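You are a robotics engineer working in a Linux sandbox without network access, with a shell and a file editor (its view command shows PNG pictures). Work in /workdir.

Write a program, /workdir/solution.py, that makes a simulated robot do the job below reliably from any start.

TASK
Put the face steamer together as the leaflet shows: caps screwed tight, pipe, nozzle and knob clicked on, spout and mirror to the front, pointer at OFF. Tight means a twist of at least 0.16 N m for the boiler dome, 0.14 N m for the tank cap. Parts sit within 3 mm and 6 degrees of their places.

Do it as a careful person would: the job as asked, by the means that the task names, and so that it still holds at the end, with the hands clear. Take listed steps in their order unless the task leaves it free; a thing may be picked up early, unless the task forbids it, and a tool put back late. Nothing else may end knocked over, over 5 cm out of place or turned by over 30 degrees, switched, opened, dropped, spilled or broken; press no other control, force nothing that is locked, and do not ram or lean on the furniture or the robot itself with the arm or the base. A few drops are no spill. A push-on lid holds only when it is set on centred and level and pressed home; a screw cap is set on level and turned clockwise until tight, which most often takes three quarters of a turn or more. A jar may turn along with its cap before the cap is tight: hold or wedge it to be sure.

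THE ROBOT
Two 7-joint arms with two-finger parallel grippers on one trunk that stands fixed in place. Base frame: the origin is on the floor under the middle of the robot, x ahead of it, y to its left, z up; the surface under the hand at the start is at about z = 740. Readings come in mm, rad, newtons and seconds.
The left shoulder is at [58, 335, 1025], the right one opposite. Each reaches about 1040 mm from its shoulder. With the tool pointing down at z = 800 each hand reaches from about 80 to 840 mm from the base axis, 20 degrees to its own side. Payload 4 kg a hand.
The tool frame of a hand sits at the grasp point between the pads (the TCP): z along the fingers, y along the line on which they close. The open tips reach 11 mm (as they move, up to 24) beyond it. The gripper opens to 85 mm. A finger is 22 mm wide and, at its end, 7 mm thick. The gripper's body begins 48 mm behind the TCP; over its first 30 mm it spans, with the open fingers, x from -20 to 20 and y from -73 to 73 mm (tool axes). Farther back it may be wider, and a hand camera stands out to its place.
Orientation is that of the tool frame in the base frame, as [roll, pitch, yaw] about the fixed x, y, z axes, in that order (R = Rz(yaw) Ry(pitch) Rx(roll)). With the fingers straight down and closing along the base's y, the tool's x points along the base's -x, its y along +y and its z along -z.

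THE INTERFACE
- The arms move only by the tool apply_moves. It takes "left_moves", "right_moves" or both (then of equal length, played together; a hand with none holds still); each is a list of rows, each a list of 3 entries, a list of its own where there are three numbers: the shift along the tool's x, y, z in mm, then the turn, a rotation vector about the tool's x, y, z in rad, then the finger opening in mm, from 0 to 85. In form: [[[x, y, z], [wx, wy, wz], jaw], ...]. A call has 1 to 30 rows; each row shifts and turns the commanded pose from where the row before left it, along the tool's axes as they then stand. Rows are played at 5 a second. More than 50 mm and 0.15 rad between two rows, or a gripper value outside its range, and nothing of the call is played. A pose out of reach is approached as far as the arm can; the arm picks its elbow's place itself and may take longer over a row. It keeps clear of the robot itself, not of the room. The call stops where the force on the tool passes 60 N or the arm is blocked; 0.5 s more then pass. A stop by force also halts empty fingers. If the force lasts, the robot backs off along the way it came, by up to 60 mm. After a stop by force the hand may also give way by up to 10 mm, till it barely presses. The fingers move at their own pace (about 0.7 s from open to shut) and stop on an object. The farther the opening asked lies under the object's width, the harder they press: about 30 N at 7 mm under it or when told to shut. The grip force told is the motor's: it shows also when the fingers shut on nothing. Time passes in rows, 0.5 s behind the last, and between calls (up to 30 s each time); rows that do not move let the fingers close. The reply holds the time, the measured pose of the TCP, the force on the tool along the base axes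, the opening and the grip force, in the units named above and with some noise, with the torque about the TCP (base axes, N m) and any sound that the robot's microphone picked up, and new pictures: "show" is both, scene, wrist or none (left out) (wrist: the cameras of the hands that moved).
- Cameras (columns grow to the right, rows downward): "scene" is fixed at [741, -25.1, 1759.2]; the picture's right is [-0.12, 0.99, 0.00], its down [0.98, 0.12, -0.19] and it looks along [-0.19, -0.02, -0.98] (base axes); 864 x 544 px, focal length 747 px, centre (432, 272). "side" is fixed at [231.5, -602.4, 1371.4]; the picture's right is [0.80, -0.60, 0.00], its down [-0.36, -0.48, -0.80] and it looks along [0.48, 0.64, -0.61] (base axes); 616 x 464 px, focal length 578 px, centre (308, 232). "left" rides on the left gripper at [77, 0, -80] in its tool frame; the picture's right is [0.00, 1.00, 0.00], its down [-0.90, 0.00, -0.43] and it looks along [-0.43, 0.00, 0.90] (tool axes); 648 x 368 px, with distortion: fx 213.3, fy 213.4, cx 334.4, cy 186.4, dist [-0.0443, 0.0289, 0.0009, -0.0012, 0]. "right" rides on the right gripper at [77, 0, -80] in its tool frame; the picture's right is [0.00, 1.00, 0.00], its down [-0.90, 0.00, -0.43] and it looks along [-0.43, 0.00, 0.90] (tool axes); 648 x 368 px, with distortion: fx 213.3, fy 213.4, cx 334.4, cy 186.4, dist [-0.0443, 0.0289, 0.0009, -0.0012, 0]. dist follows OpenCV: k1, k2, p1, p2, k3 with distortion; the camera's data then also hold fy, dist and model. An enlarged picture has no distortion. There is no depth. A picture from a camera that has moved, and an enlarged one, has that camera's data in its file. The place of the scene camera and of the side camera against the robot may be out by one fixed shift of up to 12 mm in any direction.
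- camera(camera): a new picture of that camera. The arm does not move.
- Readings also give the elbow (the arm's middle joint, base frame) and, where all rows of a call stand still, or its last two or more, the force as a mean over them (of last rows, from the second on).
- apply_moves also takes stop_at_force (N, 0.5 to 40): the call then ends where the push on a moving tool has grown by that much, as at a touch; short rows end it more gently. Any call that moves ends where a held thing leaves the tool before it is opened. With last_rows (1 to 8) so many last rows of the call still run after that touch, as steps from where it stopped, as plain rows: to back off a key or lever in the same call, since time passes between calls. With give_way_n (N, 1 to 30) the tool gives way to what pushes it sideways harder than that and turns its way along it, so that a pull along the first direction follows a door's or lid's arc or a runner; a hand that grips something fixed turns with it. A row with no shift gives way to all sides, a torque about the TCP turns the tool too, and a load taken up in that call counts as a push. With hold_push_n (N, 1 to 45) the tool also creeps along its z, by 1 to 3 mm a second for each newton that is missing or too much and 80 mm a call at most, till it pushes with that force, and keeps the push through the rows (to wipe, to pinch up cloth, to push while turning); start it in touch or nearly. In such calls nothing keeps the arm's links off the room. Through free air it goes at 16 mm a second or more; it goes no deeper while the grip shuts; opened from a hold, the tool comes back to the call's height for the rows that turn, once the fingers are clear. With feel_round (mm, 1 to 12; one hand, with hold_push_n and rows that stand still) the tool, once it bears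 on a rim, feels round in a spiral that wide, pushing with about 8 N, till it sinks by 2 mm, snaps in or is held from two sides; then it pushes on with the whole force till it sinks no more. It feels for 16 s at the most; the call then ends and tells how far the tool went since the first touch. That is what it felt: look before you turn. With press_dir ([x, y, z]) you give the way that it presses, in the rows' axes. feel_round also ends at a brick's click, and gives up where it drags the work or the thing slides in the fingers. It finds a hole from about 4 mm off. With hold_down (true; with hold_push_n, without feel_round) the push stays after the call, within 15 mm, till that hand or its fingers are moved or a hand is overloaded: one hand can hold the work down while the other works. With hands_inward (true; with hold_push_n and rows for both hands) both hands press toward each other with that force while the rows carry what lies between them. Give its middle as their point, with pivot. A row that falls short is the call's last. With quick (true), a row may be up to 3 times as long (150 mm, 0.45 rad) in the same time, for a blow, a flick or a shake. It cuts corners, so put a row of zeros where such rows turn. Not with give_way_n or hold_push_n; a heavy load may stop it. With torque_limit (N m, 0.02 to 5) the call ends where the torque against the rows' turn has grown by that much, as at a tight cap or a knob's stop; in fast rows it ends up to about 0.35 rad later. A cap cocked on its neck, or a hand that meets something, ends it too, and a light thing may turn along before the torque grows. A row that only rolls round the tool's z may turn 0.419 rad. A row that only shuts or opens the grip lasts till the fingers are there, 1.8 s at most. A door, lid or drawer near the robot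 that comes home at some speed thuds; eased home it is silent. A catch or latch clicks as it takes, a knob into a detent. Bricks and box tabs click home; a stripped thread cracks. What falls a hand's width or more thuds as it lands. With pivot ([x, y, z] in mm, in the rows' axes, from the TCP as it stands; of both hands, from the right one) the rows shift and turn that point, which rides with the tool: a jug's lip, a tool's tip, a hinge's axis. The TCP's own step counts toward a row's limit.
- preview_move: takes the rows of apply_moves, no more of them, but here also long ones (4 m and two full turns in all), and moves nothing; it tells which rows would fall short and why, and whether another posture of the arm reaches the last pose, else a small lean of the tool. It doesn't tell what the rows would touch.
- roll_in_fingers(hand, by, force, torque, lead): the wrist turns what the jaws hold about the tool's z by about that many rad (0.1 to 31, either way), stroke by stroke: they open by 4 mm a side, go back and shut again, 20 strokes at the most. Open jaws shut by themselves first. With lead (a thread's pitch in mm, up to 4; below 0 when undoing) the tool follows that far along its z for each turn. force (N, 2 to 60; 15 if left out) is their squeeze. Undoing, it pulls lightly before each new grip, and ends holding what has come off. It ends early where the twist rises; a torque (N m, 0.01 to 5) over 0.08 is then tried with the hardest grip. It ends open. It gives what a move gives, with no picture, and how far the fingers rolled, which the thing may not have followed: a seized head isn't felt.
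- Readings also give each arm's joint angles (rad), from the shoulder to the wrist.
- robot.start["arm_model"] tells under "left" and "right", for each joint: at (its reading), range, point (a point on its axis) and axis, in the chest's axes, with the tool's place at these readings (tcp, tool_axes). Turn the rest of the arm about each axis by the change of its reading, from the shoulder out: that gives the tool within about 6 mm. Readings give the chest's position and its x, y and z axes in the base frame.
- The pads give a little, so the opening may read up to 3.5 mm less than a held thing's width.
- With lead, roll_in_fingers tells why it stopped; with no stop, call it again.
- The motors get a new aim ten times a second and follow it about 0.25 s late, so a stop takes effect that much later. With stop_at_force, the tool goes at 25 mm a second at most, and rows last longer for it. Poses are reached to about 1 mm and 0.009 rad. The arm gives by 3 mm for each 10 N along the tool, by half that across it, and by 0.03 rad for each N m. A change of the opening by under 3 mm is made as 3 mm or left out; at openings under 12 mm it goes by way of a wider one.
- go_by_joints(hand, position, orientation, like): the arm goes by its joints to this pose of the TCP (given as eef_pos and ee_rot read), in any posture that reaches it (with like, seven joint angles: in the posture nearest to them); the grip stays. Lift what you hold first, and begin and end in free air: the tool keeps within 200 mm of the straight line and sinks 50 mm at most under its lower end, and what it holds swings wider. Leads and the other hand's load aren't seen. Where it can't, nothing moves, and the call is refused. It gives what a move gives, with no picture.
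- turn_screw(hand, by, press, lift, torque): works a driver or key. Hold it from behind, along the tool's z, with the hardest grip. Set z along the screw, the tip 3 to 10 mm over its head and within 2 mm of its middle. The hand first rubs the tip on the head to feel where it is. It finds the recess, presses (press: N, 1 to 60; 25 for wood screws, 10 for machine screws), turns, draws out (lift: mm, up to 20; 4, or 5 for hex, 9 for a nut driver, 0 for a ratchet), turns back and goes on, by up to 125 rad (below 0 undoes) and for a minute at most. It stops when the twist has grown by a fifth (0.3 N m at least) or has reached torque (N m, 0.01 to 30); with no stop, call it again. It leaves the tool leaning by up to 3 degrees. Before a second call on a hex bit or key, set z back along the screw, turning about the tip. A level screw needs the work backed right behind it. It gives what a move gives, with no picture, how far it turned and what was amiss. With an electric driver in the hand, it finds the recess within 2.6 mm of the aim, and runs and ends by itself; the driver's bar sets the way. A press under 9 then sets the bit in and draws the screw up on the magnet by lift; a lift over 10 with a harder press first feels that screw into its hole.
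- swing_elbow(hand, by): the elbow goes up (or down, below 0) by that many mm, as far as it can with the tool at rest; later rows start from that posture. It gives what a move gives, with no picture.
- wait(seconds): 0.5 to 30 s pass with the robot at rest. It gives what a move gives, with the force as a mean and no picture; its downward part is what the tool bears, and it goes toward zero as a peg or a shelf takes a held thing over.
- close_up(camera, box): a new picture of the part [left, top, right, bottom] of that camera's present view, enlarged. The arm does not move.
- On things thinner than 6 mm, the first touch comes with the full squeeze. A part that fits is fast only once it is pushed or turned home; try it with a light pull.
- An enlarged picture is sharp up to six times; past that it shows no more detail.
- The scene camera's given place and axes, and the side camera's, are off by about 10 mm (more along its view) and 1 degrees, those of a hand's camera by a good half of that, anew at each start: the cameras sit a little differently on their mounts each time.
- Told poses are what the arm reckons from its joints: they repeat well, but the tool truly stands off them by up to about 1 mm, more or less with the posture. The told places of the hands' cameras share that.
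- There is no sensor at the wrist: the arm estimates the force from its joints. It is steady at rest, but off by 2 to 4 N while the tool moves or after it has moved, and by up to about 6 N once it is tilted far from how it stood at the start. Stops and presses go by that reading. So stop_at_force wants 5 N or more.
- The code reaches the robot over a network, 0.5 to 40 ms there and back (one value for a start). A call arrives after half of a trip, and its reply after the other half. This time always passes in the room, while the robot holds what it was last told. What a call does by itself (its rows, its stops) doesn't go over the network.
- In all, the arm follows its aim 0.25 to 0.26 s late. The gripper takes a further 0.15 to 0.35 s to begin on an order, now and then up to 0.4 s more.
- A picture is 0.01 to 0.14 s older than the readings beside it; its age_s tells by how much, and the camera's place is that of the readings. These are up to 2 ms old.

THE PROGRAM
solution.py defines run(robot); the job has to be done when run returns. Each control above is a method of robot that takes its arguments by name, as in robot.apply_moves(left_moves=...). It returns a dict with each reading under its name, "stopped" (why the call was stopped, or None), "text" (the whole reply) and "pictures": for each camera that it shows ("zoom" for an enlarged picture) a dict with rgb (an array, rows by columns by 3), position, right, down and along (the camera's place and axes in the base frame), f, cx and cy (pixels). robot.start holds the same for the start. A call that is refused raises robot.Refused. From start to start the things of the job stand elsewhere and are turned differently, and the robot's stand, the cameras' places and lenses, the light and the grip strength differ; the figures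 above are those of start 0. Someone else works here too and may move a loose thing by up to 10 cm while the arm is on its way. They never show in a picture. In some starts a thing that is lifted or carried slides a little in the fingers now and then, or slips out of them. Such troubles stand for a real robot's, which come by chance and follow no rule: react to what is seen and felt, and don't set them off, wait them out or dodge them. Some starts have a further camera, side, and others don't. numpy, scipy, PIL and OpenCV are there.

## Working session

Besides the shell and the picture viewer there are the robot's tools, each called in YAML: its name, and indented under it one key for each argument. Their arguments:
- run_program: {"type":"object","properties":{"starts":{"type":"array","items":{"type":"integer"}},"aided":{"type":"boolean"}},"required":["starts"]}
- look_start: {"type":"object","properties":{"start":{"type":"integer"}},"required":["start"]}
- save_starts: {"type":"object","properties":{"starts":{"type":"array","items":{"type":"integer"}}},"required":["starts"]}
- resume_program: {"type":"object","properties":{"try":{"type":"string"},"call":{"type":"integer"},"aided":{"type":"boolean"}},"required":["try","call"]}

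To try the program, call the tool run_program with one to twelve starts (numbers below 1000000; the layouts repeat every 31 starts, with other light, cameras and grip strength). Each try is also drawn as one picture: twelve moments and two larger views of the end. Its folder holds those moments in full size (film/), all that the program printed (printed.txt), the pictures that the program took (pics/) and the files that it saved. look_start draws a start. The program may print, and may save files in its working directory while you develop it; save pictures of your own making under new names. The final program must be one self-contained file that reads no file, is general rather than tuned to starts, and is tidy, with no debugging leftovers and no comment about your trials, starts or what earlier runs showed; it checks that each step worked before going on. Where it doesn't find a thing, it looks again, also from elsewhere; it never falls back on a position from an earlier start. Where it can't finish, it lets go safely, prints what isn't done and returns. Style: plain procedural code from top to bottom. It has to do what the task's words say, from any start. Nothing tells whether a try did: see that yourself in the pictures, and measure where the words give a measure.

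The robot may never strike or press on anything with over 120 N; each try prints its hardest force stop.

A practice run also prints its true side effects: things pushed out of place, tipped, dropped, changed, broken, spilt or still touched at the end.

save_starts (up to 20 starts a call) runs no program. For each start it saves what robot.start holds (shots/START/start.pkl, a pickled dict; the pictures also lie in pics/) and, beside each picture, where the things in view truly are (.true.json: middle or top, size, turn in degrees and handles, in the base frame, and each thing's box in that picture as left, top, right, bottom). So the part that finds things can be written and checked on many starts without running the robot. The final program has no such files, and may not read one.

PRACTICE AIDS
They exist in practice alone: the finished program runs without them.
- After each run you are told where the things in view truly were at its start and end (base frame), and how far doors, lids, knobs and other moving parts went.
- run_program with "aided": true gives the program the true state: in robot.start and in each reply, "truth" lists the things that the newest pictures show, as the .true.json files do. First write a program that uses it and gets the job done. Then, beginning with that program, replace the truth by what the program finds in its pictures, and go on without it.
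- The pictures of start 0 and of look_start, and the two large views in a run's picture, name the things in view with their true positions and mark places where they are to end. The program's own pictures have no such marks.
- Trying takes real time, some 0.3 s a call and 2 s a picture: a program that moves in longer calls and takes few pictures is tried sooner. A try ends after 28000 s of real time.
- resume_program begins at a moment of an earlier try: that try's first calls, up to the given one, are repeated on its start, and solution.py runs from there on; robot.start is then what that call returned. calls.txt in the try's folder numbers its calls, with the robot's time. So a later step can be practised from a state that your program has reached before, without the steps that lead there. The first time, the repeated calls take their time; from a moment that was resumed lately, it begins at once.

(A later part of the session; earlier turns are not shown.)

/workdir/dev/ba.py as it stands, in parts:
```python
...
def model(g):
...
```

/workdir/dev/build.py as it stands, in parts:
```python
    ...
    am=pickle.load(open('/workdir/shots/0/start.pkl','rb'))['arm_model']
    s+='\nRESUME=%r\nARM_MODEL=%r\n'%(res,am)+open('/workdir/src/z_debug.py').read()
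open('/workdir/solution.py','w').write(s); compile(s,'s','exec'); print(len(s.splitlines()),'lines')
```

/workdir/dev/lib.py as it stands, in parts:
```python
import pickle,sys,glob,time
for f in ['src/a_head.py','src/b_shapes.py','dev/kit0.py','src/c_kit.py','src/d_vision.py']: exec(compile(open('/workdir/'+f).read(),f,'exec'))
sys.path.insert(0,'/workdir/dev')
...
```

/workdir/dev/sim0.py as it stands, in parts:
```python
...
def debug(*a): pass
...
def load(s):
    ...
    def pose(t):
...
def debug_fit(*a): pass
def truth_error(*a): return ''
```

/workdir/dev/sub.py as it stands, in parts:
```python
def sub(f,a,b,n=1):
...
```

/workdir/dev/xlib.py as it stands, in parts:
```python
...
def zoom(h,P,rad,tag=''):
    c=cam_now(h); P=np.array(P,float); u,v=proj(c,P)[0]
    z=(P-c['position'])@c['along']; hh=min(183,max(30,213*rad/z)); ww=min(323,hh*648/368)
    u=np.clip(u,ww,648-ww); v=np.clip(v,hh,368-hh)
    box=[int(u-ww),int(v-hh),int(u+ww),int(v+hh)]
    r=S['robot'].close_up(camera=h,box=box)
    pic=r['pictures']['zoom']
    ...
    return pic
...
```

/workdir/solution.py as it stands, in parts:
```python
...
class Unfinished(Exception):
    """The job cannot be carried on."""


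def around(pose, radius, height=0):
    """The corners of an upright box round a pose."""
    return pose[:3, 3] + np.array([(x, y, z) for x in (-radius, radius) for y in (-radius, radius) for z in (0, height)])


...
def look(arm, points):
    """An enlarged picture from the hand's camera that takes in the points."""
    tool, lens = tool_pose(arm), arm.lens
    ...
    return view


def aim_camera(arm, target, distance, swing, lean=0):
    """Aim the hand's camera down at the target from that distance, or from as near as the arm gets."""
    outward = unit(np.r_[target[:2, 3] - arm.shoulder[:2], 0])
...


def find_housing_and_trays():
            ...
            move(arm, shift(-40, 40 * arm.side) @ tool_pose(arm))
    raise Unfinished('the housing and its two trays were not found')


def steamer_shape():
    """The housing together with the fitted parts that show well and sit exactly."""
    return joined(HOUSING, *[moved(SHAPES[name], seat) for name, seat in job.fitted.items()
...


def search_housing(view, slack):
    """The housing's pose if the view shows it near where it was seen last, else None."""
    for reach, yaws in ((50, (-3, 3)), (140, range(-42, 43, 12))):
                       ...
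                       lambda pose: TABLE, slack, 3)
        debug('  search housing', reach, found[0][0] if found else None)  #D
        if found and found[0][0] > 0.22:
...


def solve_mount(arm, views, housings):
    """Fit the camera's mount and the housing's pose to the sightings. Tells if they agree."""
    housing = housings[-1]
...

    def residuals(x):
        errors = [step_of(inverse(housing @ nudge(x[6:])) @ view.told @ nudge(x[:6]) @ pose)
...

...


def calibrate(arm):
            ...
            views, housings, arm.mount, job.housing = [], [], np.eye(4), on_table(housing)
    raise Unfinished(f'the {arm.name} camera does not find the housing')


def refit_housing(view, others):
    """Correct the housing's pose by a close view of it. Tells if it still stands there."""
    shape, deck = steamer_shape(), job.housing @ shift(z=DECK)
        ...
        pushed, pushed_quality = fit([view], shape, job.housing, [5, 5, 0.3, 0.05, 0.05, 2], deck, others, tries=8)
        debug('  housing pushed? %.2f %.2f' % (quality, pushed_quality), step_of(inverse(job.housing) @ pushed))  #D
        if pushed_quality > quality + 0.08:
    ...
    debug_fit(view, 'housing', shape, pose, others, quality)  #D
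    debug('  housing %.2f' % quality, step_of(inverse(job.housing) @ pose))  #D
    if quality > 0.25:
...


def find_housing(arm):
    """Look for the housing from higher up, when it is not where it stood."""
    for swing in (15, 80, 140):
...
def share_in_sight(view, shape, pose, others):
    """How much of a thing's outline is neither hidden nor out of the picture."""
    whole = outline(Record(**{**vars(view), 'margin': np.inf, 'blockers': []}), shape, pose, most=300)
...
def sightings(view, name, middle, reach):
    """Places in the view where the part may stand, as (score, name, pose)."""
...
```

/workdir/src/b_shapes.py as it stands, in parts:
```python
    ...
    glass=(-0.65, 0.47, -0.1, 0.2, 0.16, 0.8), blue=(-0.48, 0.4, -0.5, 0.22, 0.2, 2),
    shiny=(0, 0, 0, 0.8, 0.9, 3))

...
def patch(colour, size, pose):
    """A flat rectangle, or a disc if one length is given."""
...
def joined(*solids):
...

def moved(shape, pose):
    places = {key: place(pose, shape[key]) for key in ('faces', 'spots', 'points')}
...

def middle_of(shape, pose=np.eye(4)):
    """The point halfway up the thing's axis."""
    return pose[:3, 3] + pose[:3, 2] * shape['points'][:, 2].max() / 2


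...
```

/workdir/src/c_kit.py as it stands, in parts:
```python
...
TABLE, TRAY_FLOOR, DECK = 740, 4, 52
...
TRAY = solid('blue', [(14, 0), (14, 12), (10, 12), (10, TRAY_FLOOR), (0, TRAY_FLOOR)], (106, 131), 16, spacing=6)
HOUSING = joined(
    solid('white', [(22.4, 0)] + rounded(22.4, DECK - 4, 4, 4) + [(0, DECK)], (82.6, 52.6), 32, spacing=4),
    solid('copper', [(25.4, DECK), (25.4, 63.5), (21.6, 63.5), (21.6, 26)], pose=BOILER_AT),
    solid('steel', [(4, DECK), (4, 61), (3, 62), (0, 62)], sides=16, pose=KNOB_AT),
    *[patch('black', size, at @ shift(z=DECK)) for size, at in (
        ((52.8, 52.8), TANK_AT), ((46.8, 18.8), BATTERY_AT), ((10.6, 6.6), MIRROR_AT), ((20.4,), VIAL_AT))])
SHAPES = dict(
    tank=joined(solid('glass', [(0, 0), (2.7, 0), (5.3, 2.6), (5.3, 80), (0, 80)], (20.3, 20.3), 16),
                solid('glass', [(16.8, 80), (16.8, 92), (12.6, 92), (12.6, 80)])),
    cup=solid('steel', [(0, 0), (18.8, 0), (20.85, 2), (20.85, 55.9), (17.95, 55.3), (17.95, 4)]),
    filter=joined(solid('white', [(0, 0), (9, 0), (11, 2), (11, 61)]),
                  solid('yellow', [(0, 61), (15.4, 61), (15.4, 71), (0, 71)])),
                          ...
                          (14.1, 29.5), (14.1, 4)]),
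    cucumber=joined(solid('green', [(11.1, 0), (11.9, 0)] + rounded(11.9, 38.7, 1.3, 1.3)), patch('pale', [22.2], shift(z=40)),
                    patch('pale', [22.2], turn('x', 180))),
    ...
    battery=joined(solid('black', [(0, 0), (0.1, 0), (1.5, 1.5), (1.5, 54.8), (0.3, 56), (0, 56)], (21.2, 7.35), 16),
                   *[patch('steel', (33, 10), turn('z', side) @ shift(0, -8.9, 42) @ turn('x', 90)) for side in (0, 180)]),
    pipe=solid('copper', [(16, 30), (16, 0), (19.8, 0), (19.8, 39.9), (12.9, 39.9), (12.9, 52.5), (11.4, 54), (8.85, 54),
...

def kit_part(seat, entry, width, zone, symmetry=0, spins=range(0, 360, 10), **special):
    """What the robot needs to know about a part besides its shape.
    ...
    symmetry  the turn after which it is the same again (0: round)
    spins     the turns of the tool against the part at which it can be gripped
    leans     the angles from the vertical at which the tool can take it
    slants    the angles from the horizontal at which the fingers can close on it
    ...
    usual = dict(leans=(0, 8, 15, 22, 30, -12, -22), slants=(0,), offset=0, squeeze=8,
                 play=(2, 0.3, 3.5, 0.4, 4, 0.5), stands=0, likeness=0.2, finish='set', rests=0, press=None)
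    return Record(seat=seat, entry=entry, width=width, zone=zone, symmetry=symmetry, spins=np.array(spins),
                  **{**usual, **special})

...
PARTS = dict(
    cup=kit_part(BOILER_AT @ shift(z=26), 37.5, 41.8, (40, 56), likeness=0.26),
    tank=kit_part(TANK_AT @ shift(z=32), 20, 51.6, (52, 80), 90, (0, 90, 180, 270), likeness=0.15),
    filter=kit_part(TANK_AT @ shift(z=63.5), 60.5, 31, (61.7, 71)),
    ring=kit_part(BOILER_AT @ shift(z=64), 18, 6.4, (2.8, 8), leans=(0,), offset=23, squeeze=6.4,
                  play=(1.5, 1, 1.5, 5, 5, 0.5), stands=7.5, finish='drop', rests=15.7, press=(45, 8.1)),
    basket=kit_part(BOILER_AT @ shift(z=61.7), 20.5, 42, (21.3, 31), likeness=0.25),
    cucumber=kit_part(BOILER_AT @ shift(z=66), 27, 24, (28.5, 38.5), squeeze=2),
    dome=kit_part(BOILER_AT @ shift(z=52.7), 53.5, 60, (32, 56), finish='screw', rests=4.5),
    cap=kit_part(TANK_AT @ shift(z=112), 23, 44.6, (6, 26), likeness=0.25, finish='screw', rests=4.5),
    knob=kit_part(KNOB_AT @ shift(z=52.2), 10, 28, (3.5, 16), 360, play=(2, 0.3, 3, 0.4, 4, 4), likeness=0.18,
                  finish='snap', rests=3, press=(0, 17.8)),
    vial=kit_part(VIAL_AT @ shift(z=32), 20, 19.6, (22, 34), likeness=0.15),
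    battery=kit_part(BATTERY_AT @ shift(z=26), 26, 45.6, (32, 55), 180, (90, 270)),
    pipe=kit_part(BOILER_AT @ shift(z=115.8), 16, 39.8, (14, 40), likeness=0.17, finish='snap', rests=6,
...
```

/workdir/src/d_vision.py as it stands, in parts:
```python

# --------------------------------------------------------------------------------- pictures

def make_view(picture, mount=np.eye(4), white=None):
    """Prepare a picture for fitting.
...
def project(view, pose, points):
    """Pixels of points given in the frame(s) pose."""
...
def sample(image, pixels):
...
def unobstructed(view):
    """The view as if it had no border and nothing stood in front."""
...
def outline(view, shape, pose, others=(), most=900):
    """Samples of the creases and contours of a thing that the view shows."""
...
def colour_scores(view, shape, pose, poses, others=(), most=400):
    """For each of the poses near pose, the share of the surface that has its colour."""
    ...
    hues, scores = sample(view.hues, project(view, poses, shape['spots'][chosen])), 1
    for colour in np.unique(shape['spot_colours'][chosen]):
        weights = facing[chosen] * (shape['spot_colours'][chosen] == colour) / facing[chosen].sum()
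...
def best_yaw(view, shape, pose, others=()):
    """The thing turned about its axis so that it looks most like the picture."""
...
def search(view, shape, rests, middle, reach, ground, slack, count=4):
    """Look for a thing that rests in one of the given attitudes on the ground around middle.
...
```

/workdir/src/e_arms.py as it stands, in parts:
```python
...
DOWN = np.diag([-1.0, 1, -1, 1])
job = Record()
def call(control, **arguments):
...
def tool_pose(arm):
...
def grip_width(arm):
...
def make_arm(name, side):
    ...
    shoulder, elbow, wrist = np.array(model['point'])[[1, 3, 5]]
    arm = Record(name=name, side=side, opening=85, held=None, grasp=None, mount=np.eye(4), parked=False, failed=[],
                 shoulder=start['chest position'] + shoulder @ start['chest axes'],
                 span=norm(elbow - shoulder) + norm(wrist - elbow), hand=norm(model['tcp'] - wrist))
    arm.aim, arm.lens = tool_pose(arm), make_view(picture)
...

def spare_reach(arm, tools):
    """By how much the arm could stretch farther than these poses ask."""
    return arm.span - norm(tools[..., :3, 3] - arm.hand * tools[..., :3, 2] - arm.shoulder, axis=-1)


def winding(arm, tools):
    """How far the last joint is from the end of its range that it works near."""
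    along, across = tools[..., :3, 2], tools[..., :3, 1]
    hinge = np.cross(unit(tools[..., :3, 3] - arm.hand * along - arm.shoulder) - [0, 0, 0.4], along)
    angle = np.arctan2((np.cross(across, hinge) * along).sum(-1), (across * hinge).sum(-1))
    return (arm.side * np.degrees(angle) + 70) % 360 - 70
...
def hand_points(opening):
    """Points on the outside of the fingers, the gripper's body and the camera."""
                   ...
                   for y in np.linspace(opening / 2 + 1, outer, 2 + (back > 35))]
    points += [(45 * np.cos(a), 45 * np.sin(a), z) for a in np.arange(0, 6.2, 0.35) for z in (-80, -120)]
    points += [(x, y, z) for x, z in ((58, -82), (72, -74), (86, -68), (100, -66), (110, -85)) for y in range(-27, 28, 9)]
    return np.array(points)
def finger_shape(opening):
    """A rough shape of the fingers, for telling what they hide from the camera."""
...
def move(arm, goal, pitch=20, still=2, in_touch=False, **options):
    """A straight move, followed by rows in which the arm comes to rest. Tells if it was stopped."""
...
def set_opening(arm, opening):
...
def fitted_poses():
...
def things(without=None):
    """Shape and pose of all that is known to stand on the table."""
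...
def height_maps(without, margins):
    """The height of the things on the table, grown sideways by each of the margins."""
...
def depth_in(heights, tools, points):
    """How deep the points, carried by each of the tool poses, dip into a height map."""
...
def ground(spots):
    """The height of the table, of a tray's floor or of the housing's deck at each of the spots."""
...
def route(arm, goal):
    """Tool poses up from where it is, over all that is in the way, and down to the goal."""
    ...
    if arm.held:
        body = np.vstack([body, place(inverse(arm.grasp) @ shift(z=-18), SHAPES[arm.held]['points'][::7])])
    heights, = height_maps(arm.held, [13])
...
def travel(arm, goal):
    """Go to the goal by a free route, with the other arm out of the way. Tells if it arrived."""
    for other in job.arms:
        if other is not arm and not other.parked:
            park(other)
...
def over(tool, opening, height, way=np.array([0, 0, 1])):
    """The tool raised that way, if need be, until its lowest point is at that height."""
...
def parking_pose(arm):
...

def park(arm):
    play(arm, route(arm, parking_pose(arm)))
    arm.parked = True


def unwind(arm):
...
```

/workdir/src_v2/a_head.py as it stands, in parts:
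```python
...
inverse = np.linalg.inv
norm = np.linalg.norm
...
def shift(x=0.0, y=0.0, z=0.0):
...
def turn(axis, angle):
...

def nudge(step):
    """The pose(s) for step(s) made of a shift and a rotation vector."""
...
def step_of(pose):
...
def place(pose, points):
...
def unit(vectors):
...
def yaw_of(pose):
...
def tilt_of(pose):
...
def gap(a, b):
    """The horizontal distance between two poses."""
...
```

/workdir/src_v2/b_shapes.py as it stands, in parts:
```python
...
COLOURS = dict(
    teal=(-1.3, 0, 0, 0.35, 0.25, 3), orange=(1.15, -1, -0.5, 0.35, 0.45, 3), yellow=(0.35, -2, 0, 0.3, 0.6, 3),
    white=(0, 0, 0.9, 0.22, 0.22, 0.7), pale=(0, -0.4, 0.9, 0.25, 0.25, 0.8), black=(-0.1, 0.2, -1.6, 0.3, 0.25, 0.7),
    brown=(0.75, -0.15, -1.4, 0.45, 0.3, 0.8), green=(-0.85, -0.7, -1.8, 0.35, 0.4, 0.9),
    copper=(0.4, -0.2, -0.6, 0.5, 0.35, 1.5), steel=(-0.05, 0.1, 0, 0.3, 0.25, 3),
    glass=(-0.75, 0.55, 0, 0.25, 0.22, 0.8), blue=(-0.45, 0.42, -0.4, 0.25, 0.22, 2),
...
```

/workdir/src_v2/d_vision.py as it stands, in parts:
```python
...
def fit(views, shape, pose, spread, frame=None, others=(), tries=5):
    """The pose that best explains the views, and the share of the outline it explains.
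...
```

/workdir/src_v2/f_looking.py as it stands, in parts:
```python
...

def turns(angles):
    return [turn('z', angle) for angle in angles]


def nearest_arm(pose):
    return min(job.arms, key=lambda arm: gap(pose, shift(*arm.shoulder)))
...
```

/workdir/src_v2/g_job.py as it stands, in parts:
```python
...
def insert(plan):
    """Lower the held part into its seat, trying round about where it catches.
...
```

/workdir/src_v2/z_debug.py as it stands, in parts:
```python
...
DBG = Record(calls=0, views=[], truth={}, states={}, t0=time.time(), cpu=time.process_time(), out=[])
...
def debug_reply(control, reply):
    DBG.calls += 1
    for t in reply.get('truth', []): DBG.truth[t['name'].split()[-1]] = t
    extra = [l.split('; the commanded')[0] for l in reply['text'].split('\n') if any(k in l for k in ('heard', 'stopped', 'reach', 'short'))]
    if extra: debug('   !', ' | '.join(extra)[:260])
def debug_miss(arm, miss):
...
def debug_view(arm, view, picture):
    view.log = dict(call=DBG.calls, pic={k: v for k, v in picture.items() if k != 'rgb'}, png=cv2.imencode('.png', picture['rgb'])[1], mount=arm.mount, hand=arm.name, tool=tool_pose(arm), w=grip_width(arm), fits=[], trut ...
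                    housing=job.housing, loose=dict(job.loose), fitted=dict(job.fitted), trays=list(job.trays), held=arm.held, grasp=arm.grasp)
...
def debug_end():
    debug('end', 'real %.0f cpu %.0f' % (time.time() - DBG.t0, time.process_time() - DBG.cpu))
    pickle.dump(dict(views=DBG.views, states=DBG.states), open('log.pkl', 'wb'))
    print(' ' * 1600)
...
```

```bash
cd /workdir && cat > /tmp/e1.py <<'E'
exec(open('dev/sub.py').read())
# ---- shapes
sub('b_shapes.py', """    shiny=(0, 0, 0, 0.8, 0.9, 3))""", """    shiny=(0, 0, 0, 0.8, 0.9, 3), lettering=(0, 0.05, 0, 0.25, 0.2, 0.8))""")
sub('b_shapes.py', """def moved(shape, pose):""", '''def edgeless(shape):
    """The shape as a mere area of colour."""
    return {**shape, **{key: shape[key][:0] for key in ('points', 'tangents', 'one', 'other', 'lengths')}}


def moved(shape, pose):''')
sub('b_shapes.py', """def middle_of(shape, pose=np.eye(4)):
    \"\"\"The point halfway up the thing's axis.\"\"\"
    return pose[:3, 3] + pose[:3, 2] * shape['points'][:, 2].max() / 2
""", """def length_of(shape):
    return shape['points'][:, 2].max()


def middle_of(shape, pose=np.eye(4)):
    \"\"\"The point halfway up the thing's axis.\"\"\"
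    return pose[:3, 3] + pose[:3, 2] * length_of(shape) / 2
""")
sub('a_head.py', """def nudge(step):""", """def turns(angles):
    return np.array([turn('z', angle) for angle in angles])


def nudge(step):""")
# ---- kit
sub('c_kit.py', """*[patch('steel', (33, 10), turn('z', side) @ shift(0, -8.9, 42) @ turn('x', 90)) for side in (0, 180)]),""",
 """*[edgeless(patch('lettering', (30, 8), side @ shift(0, -8.9, 44) @ turn('x', 90)))
                     for side in turns((0, 180))]),""")
sub('c_kit.py', "spins=range(0, 360, 10), **special", "spins=(0,), **special")
sub('c_kit.py', """    spins     the turns of the tool against the part at which it can be gripped
""", """    spins     the turns of the tool against the part at which it can be gripped, but for that symmetry
    round     whether its outline is round, and reversible whether it may go in upside down
""")
sub('c_kit.py', """stands=0, likeness=0.2, finish='set', rests=0, press=None)""", """stands=0, likeness=0.2, finish='set', rests=0, press=None,
                 round=symmetry == 0, reversible=False)""")
sub('c_kit.py', """spins=np.array(spins),
                  **{**usual, **special})""", """spins=spins, **{**usual, **special})""")
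sub('c_kit.py', "90, (0, 90, 180, 270), likeness", "90, likeness")
sub('c_kit.py', "press=(45, 8.1)),", "press=(45, 8.1), reversible=True),")
sub('c_kit.py', "(28.5, 38.5), squeeze=2),", "(28.5, 38.5), squeeze=2, reversible=True),")
sub('c_kit.py', """(3.5, 16), 360, play=(2, 0.3, 3, 0.4, 4, 4), likeness=0.18,
                  finish='snap',""", """(3.5, 16), 360, range(0, 360, 10), round=True,
                  play=(2, 0.3, 3, 0.4, 4, 4), likeness=0.18, finish='snap',""")
sub('c_kit.py', "180, (90, 270)),", "180, (90,)),")
# ---- arms
sub('e_arms.py', """    arm = Record(name=name, side=side, opening=85, held=None, grasp=None, mount=np.eye(4), parked=False, failed=[],
                 shoulder=start['chest position'] + shoulder @ start['chest axes'],
                 span=norm(elbow - shoulder) + norm(wrist - elbow), hand=norm(model['tcp'] - wrist))""",
"""    arm = Record(name=name, side=side, opening=85, held=None, grasp=None, width=0, parked=False, failed=[],
                 mount=np.eye(4), white=None, shoulder=start['chest position'] + shoulder @ start['chest axes'],
                 upper=norm(elbow - shoulder), fore=norm(wrist - elbow), hand=norm(model['tcp'] - wrist))""")
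sub('e_arms.py', """def spare_reach(arm, tools):
    \"\"\"By how much the arm could stretch farther than these poses ask.\"\"\"
    return arm.span - norm(tools[..., :3, 3] - arm.hand * tools[..., :3, 2] - arm.shoulder, axis=-1)


def winding(arm, tools):
    \"\"\"How far the last joint is from the end of its range that it works near.\"\"\"
    along, across = tools[..., :3, 2], tools[..., :3, 1]
    hinge = np.cross(unit(tools[..., :3, 3] - arm.hand * along - arm.shoulder) - [0, 0, 0.4], along)
""", """def to_wrist(arm, tools):
    return tools[..., :3, 3] - arm.hand * tools[..., :3, 2] - arm.shoulder


def spare_reach(arm, tools):
    \"\"\"By how much the arm could stretch farther than these poses ask.\"\"\"
    return arm.upper + arm.fore - norm(to_wrist(arm, tools), axis=-1)


def forearm(arm, tools):
    \"\"\"The direction of the forearm, with the elbow up.\"\"\"
    line = to_wrist(arm, tools)
    far, line = norm(line, axis=-1, keepdims=True), unit(line)
    cosine = np.clip((far ** 2 + arm.fore ** 2 - arm.upper ** 2) / (2 * far * arm.fore), -1, 1)
    return cosine * line - np.sqrt(1 - cosine ** 2) * unit([0, 0, 1] - line * line[..., 2:])


def wrist_bend(arm, tools):
    return np.degrees(np.arccos(np.clip((forearm(arm, tools) * tools[..., :3, 2]).sum(axis=-1), -1, 1)))


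def winding(arm, tools):
    \"\"\"How far the last joint is from the end of its range that it works near.\"\"\"
    along, across = tools[..., :3, 2], tools[..., :3, 1]
    hinge = np.cross(forearm(arm, tools), along)
""")
sub('e_arms.py', """for a in np.arange(0, 6.2, 0.35) for z in (-80, -120)]""", """for a in np.arange(0, 6.2, 0.35) for z in (-80, -120)]
    points += [(50 * np.cos(a), 50 * np.sin(a), z) for a in np.arange(0, 6.2, 0.52) for z in (-165, -215, -265, -315)]""")
sub('e_arms.py', """        body = np.vstack([body, place(inverse(arm.grasp) @ shift(z=-18), SHAPES[arm.held]['points'][::7])])""",
"""        body = np.vstack([body, place(shift(z=18) @ inverse(arm.grasp), SHAPES[arm.held]['points'][::7])])""")
sub('e_arms.py', """def park(arm):
    play(arm, route(arm, parking_pose(arm)))
    arm.parked = True
""", """def park(arm):
    if not arm.parked:
        play(arm, route(arm, parking_pose(arm)))
    arm.parked = True
""")
sub('e_arms.py', "if other is not arm and not other.parked:", "if other is not arm:")
sub('z_debug.py', """    DBG.calls += 1
""", """    DBG.calls += 1
    if control == 'apply_moves':
        for a in job.arms: DBG.joints.append((a.name, tool_pose(a), reply[a.name + '_joint angles'], reply[a.name + '_elbow']))
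""")
sub('z_debug.py', "out=[])", "joints=[])")
sub('z_debug.py', "states=DBG.states)", "states=DBG.states, joints=DBG.joints)")
sub('z_debug.py', "mount=arm.mount, hand", "mount=arm.mount, white=arm.white, hand")
E
python3 /tmp/e1.py
python3 - <<'E'
# check the elbow model against logged joint angles
import re,glob,numpy as np
exec(open('/workdir/dev/sim0.py').read())
load(0)
from scipy.spatial.transform import Rotation as R
st=job.robot.start
def fk(h,q):
    m=st['arm_model'][h]; T=np.eye(4)
    for p,a,q0,qi in zip(m['point'],m['axis'],m['at'],q):
        M=np.eye(4); M[:3,:3]=R.from_rotvec(np.array(a)*(qi-q0)).as_matrix(); T=T@shift(*p)@M@shift(*-np.array(p))
    t=shift(*m['tcp']); t[:3,:3]=np.array(m['tool_axes']).T
    return shift(*st['chest position'])@T@t
rows=[]
for f in glob.glob('/workdir/runs/01[3-5]*/printed.txt'):
    for l in open(f):
        m=re.search(r'miss \[.*\] (\[.*\])',l)
        if m: rows.append(eval(m.group(1)))
out=[]
for q in rows:
    c=[(fk(a.name,q),a) for a in job.arms]
    # the hand is unknown: left is assumed, which mirrors the right
    t,a=c[0]
    out.append((np.degrees(q[5]),wrist_bend(a,t),np.degrees(3.05-q[6]),winding(a,t),spare_reach(a,t),np.degrees(q[4])))
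out=np.array(out); print(len(out)); d=out[:,0]-out[:,1]; e=out[:,2]-out[:,3]
print('bend err',np.percentile(d,[0,5,50,95,100]),'wind err',np.percentile(e,[0,5,50,95,100]),'j6',np.percentile(out[:,0],[0,5,50,95,100]))
E
```

```text
176
bend err [-1.19 -0.55  1.53  6.58 10.61] wind err [-13.1   -5.28   6.67  15.14  21.98] j6 [29.22 46.98 67.47 88.84 90.99]
```

```bash
cd /workdir && cat > src/f_looking.py <<'E'


# ---------------------------------------------------------------------------------- looking

class Unfinished(Exception):
    """The job cannot be carried on."""


def around(pose, radius, height=0):
    """The corners of an upright box round a pose."""
    return pose[:3, 3] + np.array([(x, y, z) for x in (-radius, radius) for y in (-radius, radius) for z in (0, height)])


def round_part(name, pose, margin):
    """Points that take in a part and a margin round it."""
    return place(pose, SHAPES[name]['points'][::5])[:, None] + around(np.eye(4), margin)


def upright(pose):
    return shift(*pose[:3, 3]) @ turn('z', yaw_of(pose))


def on_table(pose):
    return shift(z=TABLE - pose[2, 3]) @ upright(pose)


def nearest_arm(pose):
    return min(job.arms, key=lambda arm: gap(pose, shift(*arm.shoulder)))


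def look(arm, points):
    """An enlarged picture from the hand's camera that takes in the points."""
    tool, lens = tool_pose(arm), arm.lens
    lens.pose = tool @ arm.eye @ arm.mount
    pixels = np.clip(project(lens, np.eye(4), points.reshape(-1, 3)), 0, lens.size)
    half = np.maximum(np.ptp(pixels, axis=0) / 2 + 6, 40)
    half = np.minimum(np.maximum(half, half[::-1] * [1, 0.55]), lens.size / 2)
    middle = np.clip((pixels.min(axis=0) + pixels.max(axis=0)) / 2, half, lens.size - half)
    box = np.r_[middle - half, middle + half].astype(int).tolist()
    picture = call('close_up', camera=arm.name, box=box)['pictures']['zoom']
    view = make_view(picture, arm.mount, arm.white)
    view.blockers = [(finger_shape(grip_width(arm)), tool)]
    debug_view(arm, view, picture)  #D
    return view


def look_at_scene(white=None):
    """A picture of the whole table, with the arms out of the way."""
    for arm in job.arms:
        park(arm)
    return make_view(call('camera', camera='scene')['pictures']['scene'], white=white)


def aim_camera(arm, target, distance, swing, lean=0):
    """Aim the hand's camera down at the target from that distance, or from as near as the arm gets."""
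    outward = unit(np.r_[target[:2, 3] - arm.shoulder[:2], 0])
    yaw = np.degrees(np.arctan2(outward[1], outward[0])) + arm.side * swing
    tool = turn('z', yaw) @ turn('y', -lean) @ DOWN
    tool = shift(*target[:3, 3] - place(tool @ arm.eye, np.array([[0, 0.12, 1]]) * distance)[0]) @ tool
    tool = over(tool, 85, max(TABLE + 170, depth_in(height_maps(arm.held, [15])[0], tool, hand_points(85)) + 15
                              + place(tool, hand_points(85))[:, 2].min()))
    while spare_reach(arm, tool) < 25 and gap(tool, shift(*arm.shoulder)) > 300:
        tool = shift(*-5 * outward) @ tool
    if not arm.held and arm.opening < 85:
        set_opening(arm, 85)
    travel(arm, tool)


# ------------------------------------------------------------------------ finding the housing

def find_housing_and_trays():
    """A first, rough idea of where they stand. Returns the housing's pose as the scene camera has it."""
    middle = np.array([600, 0])
    for _ in range(3):
        job.scene = look_at_scene()
        score, housing = search(job.scene, HOUSING, turns(range(0, 360, 20)), middle, 500, table_top, (8, 0.8, 7), 6)[0]
        found = [housing]
        for tray_score, tray in search(job.scene, TRAY, turns(range(0, 180, 15)), middle, 600, table_top, (8, 0.8, 7), 8):
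            if tray_score > 0.08 and all(gap(tray, other) > 200 for other in found):
                found.append(tray)
        debug('scene', score, len(found))  #D
        if score > 0.25 and len(found) >= 3:
            job.housing, *job.trays = [on_table(pose) for pose in found[:3]]
            return housing
        for arm in job.arms:
            move(arm, shift(-40, 40 * arm.side) @ tool_pose(arm))
    raise Unfinished('the housing and its two trays were not found')


def steamer_shape():
    """The housing together with the fitted parts that show well and sit exactly."""
    return joined(HOUSING, *[moved(SHAPES[name], seat) for name, seat in job.fitted.items()
                             if name not in ('ring', 'cucumber', 'mirror')])


def search_housing(view, slack):
    """The housing's pose if the view shows it near where it was seen last, else None."""
    for reach, yaws in ((50, (-3, 3)), (140, range(-42, 43, 12))):
        found = search(view, steamer_shape(), turns(yaw_of(job.housing) + np.array(yaws)), job.housing[:2, 3], reach,
                       table_top, (slack, slack / 10, 7), 3)
        debug('  search housing', reach, found[0][0] if found else None)  #D
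        if found and found[0][0] > 0.22:
            return found[0][1]


def solve_mount(arm, views, housings):
    """Fit the camera's mount and the housing's pose to the sightings. Tells if they agree."""
    housing = housings[-1]
    seen = [inverse(view.pose) @ pose for view, pose in zip(views, housings)]

    def residuals(x):
        errors = [step_of(inverse(housing @ nudge(x[6:])) @ view.told @ nudge(x[:6]) @ pose)
                  for view, pose in zip(views, seen)]
        found = housing @ nudge(x[6:])
        return np.r_[(errors / np.array([0.5, 0.5, 0.5, 0.15, 0.15, 0.1])).ravel(),
                     x[:6] / [6, 6, 6, 0.7, 0.7, 0.7], (found[2, 3] - TABLE) / 0.7, found[:2, 2] / 0.001]

    for _ in range(2):
        x = least_squares(residuals, np.zeros(12), loss='soft_l1', f_scale=2).x
        arm.mount, job.housing = nudge(x[:6]), upright(housing @ nudge(x[6:]))
        for k, view in enumerate(views):
            view.pose = view.told @ arm.mount
            seen[k] = inverse(view.pose) @ fit([view], HOUSING, job.housing, [1.5, 1.5, 1.5, 0.5, 0.5, 0.5])[0]
    debug('mount', step_of(arm.mount), 'housing', step_of(job.housing), 'residual', abs(residuals(x)).max())  #D
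    return abs(residuals(x)).max() < 5


def calibrate(arm):
    """Work out how the camera really sits on the hand, and its colour cast, from four views of the housing."""
    stations = [(300, 15, 0), (240, 15, 20), (230, 95, 0), (230, 165, 0), (260, 60, 12), (260, 140, 0)]
    views, housings = [], []
    for distance, swing, lean in stations * 3:
        aim_camera(arm, job.housing @ shift(z=DECK), distance, swing, lean)
        for radius in (125, 260):
            view = look(arm, around(job.housing @ shift(z=DECK), radius, 40))
            housing = search_housing(view, 7)
            if housing is not None:
                views.append(view)
                housings.append(housing)
                job.housing = on_table(housing)
                break
        if len(views) == 4:
            if solve_mount(arm, views, housings):
                arm.white = np.median([view.white / view.white[1] for view in views], axis=0)
                return
            views, housings, arm.mount, job.housing = [], [], np.eye(4), on_table(housing)
    raise Unfinished(f'the {arm.name} camera does not find the housing')


def refit_housing(view, others):
    """Correct the housing's pose by a close view of it. Tells if it still stands there."""
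    shape, deck = steamer_shape(), job.housing @ shift(z=DECK)
    pose, quality = fit([view], shape, job.housing, [0.8, 0.8, 0.5, 0.05, 0.05, 0.2], deck, others, tries=2)
    if quality < 0.4:
        pushed, pushed_quality = fit([view], shape, job.housing, [5, 5, 0.3, 0.05, 0.05, 2], deck, others, tries=8)
        debug('  housing pushed? %.2f %.2f' % (quality, pushed_quality), step_of(inverse(job.housing) @ pushed))  #D
        if pushed_quality > quality + 0.08:
            pose, quality = pushed, pushed_quality
    debug_fit(view, 'housing', shape, pose, others, quality)  #D
    debug('  housing %.2f' % quality, step_of(inverse(job.housing) @ pose))  #D
    if quality > 0.25:
        job.housing = upright(pose)
    return quality > 0.25


def find_housing(arm):
    """Look for the housing from higher up, when it is not where it stood."""
    for swing in (15, 80, 140):
        aim_camera(arm, job.housing @ shift(z=DECK), 380, swing)
        housing = search_housing(look(arm, around(job.housing, 230, 100)), 0.5)
        if housing is not None:
            job.housing = upright(housing)
            return True
    return False


# -------------------------------------------------------------------- finding standing parts

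def share_in_sight(view, shape, pose, others):
    """How much of a thing's outline is neither hidden nor out of the picture."""
    whole = outline(unobstructed(view), shape, pose, most=300)
    return outline(view, shape, pose, others, 300).weights.sum() / max(whole.weights.sum(), 1)


def refit(view, name, pose, spread=(2, 2, 0.5, 0.1, 0.1, 4)):
    """Fit a resting part near a pose. Returns its pose and how well it looks like the part."""
    shape, others, fallen = SHAPES[name], things(name), tilt_of(pose) > 6
    spread = np.array(spread) * [1, 1, 1, 1, 1, PARTS[name].symmetry > 0 or fallen]
    if name == 'mirror' or fallen:
        spread[3:5] = np.maximum(spread[3:5], 1)
    pivot = middle_of(shape, pose) if fallen else pose[:3, 3]
    pose, quality = fit([view], shape, pose, spread, shift(*pivot), others, tries=3)
    debug_fit(view, name, shape, pose, others, quality)  #D
    return pose, quality * colour_scores(view, shape, pose, pose, others) * (1.25 if fallen else 1)


def confirm(arm, view, name, pose):
    """Refit a part, in an enlarged picture if the view leaves a doubt."""
    found, score = refit(view, name, pose)
    if score < 1.2 * PARTS[name].likeness:
        debug('  doubt', name, score)  #D
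        view = look(arm, round_part(name, pose, 25))
        if name == 'knob' and tilt_of(pose) < 6:
            pose = best_yaw(view, SHAPES[name], pose)
        found, score = refit(view, name, pose)
    return found, score


def note(name, pose):
    job.loose[name] = job.last_seen[name] = pose


def check_parts(arm, view, middle, reach):
    """Correct the poses of the loose parts that should show in the view, and forget those that are gone."""
    for name, pose in list(job.loose.items()):
        if norm(pose[:2, 3] - middle) < reach and share_in_sight(view, SHAPES[name], pose, things(name)) > 0.7:
            pose, score = confirm(arm, view, name, pose)
            if score > PARTS[name].likeness:
                note(name, pose)
            else:
                debug('missing', name, score, truth_error(name, pose))  #D
                del job.loose[name]


def has_room(name, pose):
    """Whether the part can be at pose beside the other parts."""
    def radius(name):
        return np.ptp(SHAPES[name]['points'], axis=0).min() / 2

    def apart(other, at):
        offset = middle_of(SHAPES[name], pose) - middle_of(SHAPES[other], at)
        return norm(offset[:2] if max(tilt_of(pose), tilt_of(at)) < 6 and other in job.loose else offset)

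    return all(apart(other, at) > 0.8 * (radius(name) + radius(other))
               for other, at in {**job.loose, **fitted_poses()}.items() if other != name)


def spot_parts(arm, view, middle, reach):
    """Look for the parts that have not been seen yet, standing as they were laid out."""
    found = []
    for name, part in PARTS.items():
        if name not in job.last_seen:
            shape = SHAPES[name]
            rests = shift(z=part.stands) @ turns([0] if part.round else range(0, part.symmetry, 20))
            for score, pose in search(view, shape, rests, middle, reach, ground, (0.5, 0.05, 0 if part.round else 7)):
                if score > 0.05 and name == 'knob':
                    pose, score = refit(view, name, best_yaw(view, shape, pose), [1, 1, 0.5, 0, 0, 5])
                if score > 0.6 * part.likeness and share_in_sight(view, shape, pose, ()) > 0.5:
                    found.append((score, name, pose))
    for _, name, pose in sorted(found, key=lambda entry: -entry[0]):
        if name not in job.loose and has_room(name, pose):
            pose, score = confirm(arm, view, name, pose)
            debug('found' if score > PARTS[name].likeness else 'not', name, _, score, pose[:3, 3], yaw_of(pose), truth_error(name, pose))  #D
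            if score > PARTS[name].likeness:
                note(name, pose)


def survey(number, swing=10, lean=3):
    """Look down on a tray and note where it and the parts round it stand."""
    tray = job.trays[number]
    arm, middle = nearest_arm(tray), tray[:2, 3]
    aim_camera(arm, tray, 370, swing, lean)
    view = look(arm, around(tray, 185, 40))
    found = search(view, TRAY, turns(yaw_of(tray) + np.array([-3, 3])), middle, 110, table_top, (0.5, 0.05, 7), 2)
    if found and found[0][0] > 0.1:
        job.trays[number] = found[0][1]
    spot_parts(arm, view, middle, 175)
    if 'mirror' not in job.last_seen and arm.side < 0:
        spot_parts(arm, look(arm, around(tray, 185, 160)), middle, 175)


# ------------------------------------------------------------------------- finding lost parts

def attitudes(name, tilts, headings=18):
    """Poses in which the part, at these tilts, just touches level ground with its middle over the origin."""
    part, shape, rests = PARTS[name], SHAPES[name], []
    for tilt in tilts:
        count = max(1, round(headings * np.sin(np.radians(tilt))))
        rolls = [0] if part.round else range(0, part.symmetry, 20 if count == 1 else 45 if tilt < 50 else 90)
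        for heading, roll in product(np.arange(count) * 360 / count, rolls):
            pose = turn('z', heading) @ turn('x', tilt) @ turn('z', roll) @ shift(*-middle_of(shape))
            rests.append(shift(z=-place(pose, shape['points'])[:, 2].min()) @ pose)
    return rests


def pin_down(views, name, middle, reach):
    """The pose, in any attitude round middle, in which the part looks most like the views, and its score."""
    part, shape, others = PARTS[name], SHAPES[name], things(name)

    def settle(pose):
        if name == 'knob':
            pose = best_yaw(views[0], shape, pose, others)
        for spread in ([2.5, 2.5, 4, 4, 4, 4], [1, 1, 1.5, 2, 2, 2]):
            pose, _ = fit(views, shape, pose, spread, shift(*middle_of(shape, pose)), others, tries=3)
        scores, weights = [], []
        for view in views:
            near, quality = fit([view], shape, pose, [0.6] * 6, shift(*middle_of(shape, pose)), others, tries=0)
            scores.append(quality * colour_scores(view, shape, near, near, others))
            weights.append(outline(view, shape, near, others, 300).weights.sum() + 1)
        return np.average(scores, weights=weights) * has_room(name, pose) * (0.7 if tilt_of(pose) > 120 else 1), pose

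    def flipped(pose, axis):
        return pose @ shift(*middle_of(shape)) @ turn(axis, 180) @ shift(*-middle_of(shape))

    rests = attitudes(name, (0, 20, 40, 60, 75, 90, 180))
    guesses = [entry for view in views for entry in search(view, shape, rests, middle, reach, ground, (4, 6, 6), 3)]
    found = [settle(pose) for score, pose in guesses if score > 0.03]
    if found:
        best = max(found, key=lambda entry: entry[0])[1]
        found += [settle(flipped(best, axis)) for axis in ('x' if part.round else 'xyz')]
    debug('  pin down', name, ' '.join('%.2f/%.0f' % (s, tilt_of(p)) for s, p in found))  #D
    score, pose = max(found, key=lambda entry: entry[0], default=(0, np.eye(4)))
    return flipped(pose, 'x') if part.reversible and tilt_of(pose) > 90 else pose, score


def inspect(name, spot):
    """Look closely at a spot from three sides, and note the part's pose if it is there. Tells if it is."""
    spot = shift(*spot[:2], ground(spot[None])[0])
    arm, length, views = nearest_arm(spot), length_of(SHAPES[name]), []
    reach = max(30, 0.45 * length)
    for swing in (10, 90, 170):
        aim_camera(arm, shift(z=20) @ spot, 210, swing)
        views.append(look(arm, around(spot, reach + max(25, 0.4 * length), min(length, 90))))
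        views[-1].log['about'] = name, spot  #D
    pose, score = pin_down(views, name, spot[:2, 3], reach)
    debug('inspect', name, spot[:3, 3], 'score', score, pose[:3, 3], truth_error(name, pose))  #D
    for view in views: debug_fit(view, name, SHAPES[name], pose, things(name), score)  #D
    if score > 0.7 * PARTS[name].likeness:
        note(name, pose)
    return name in job.loose


def changed_spots(name):
    """Spots of the table that have taken on the part's colours since the start, likeliest first."""
    before, now, shape = job.scene, look_at_scene(job.scene.white), SHAPES[name]

    def match(colour):
        return np.exp(-0.5 * (((now.hues - COLOURS[colour][:3]) / COLOURS[colour][3:]) ** 2).sum(axis=-1))

    change = np.clip(norm((now.hues - before.hues) * [1, 1, 0.5], axis=2) / 0.2 - 0.7, 0.05, 1)
    colour = np.max([match(colour) for colour in set(shape['spot_colours']) - {'shiny', 'lettering'}], axis=0)
    heat = (change * colour / (colour + 2 * match('blue') + 0.1)).astype(np.float32)
    for other, pose in {**job.loose, **fitted_poses()}.items():
        hull = cv2.convexHull(np.round(project(before, pose, SHAPES[other]['points'])).astype(np.int32))
        cv2.fillConvexPoly(heat, hull, 0)
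        cv2.polylines(heat, [hull], True, 0, 5)
    spots = np.mgrid[200:900:4, -700:700:4].reshape(2, -1).T
    spots = np.c_[spots, ground(spots) + 20]
    pixels = project(before, np.eye(4), spots).reshape(175, -1, 2)
    scores, found = sample(cv2.GaussianBlur(heat, (0, 0), 7), pixels).ravel(), []
    while len(found) < 4 and scores.max() > 0.04:
        debug('  spot', spots[scores.argmax()], scores.max())  #D
        found.append(spots[scores.argmax()])
        scores[norm(spots - found[-1], axis=1) < 45] = 0
    debug_heat(name, heat)  #D
    return found


def hunt(name):
    """Find a part that has been moved or has fallen. Tells if it was found."""
    spots = changed_spots(name)
    if name in job.last_seen:
        spots.insert(1, middle_of(SHAPES[name], job.last_seen[name]))
    if name in job.lost_at:
        spots.insert(3, job.lost_at.pop(name))
    return any(inspect(name, spot) for spot in spots)


def find_parts(wanted):
    """Make sure of the wanted part's place, and look for any other that has gone from its own."""
    for (swing, lean), number in product(((70, 0), (30, 20)), range(len(job.trays))):
        if wanted not in job.last_seen:
            survey(number, swing, lean)
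    for name in PARTS:
        if name not in job.loose and name not in job.fitted and (name == wanted or name in job.last_seen):
            if not hunt(name) and not (name == wanted and hunt(name)):
                job.last_seen.pop(name, None)
    if wanted not in job.loose:
        raise Unfinished(f'the {wanted} was not found')
E
```

```text
(no output)
```

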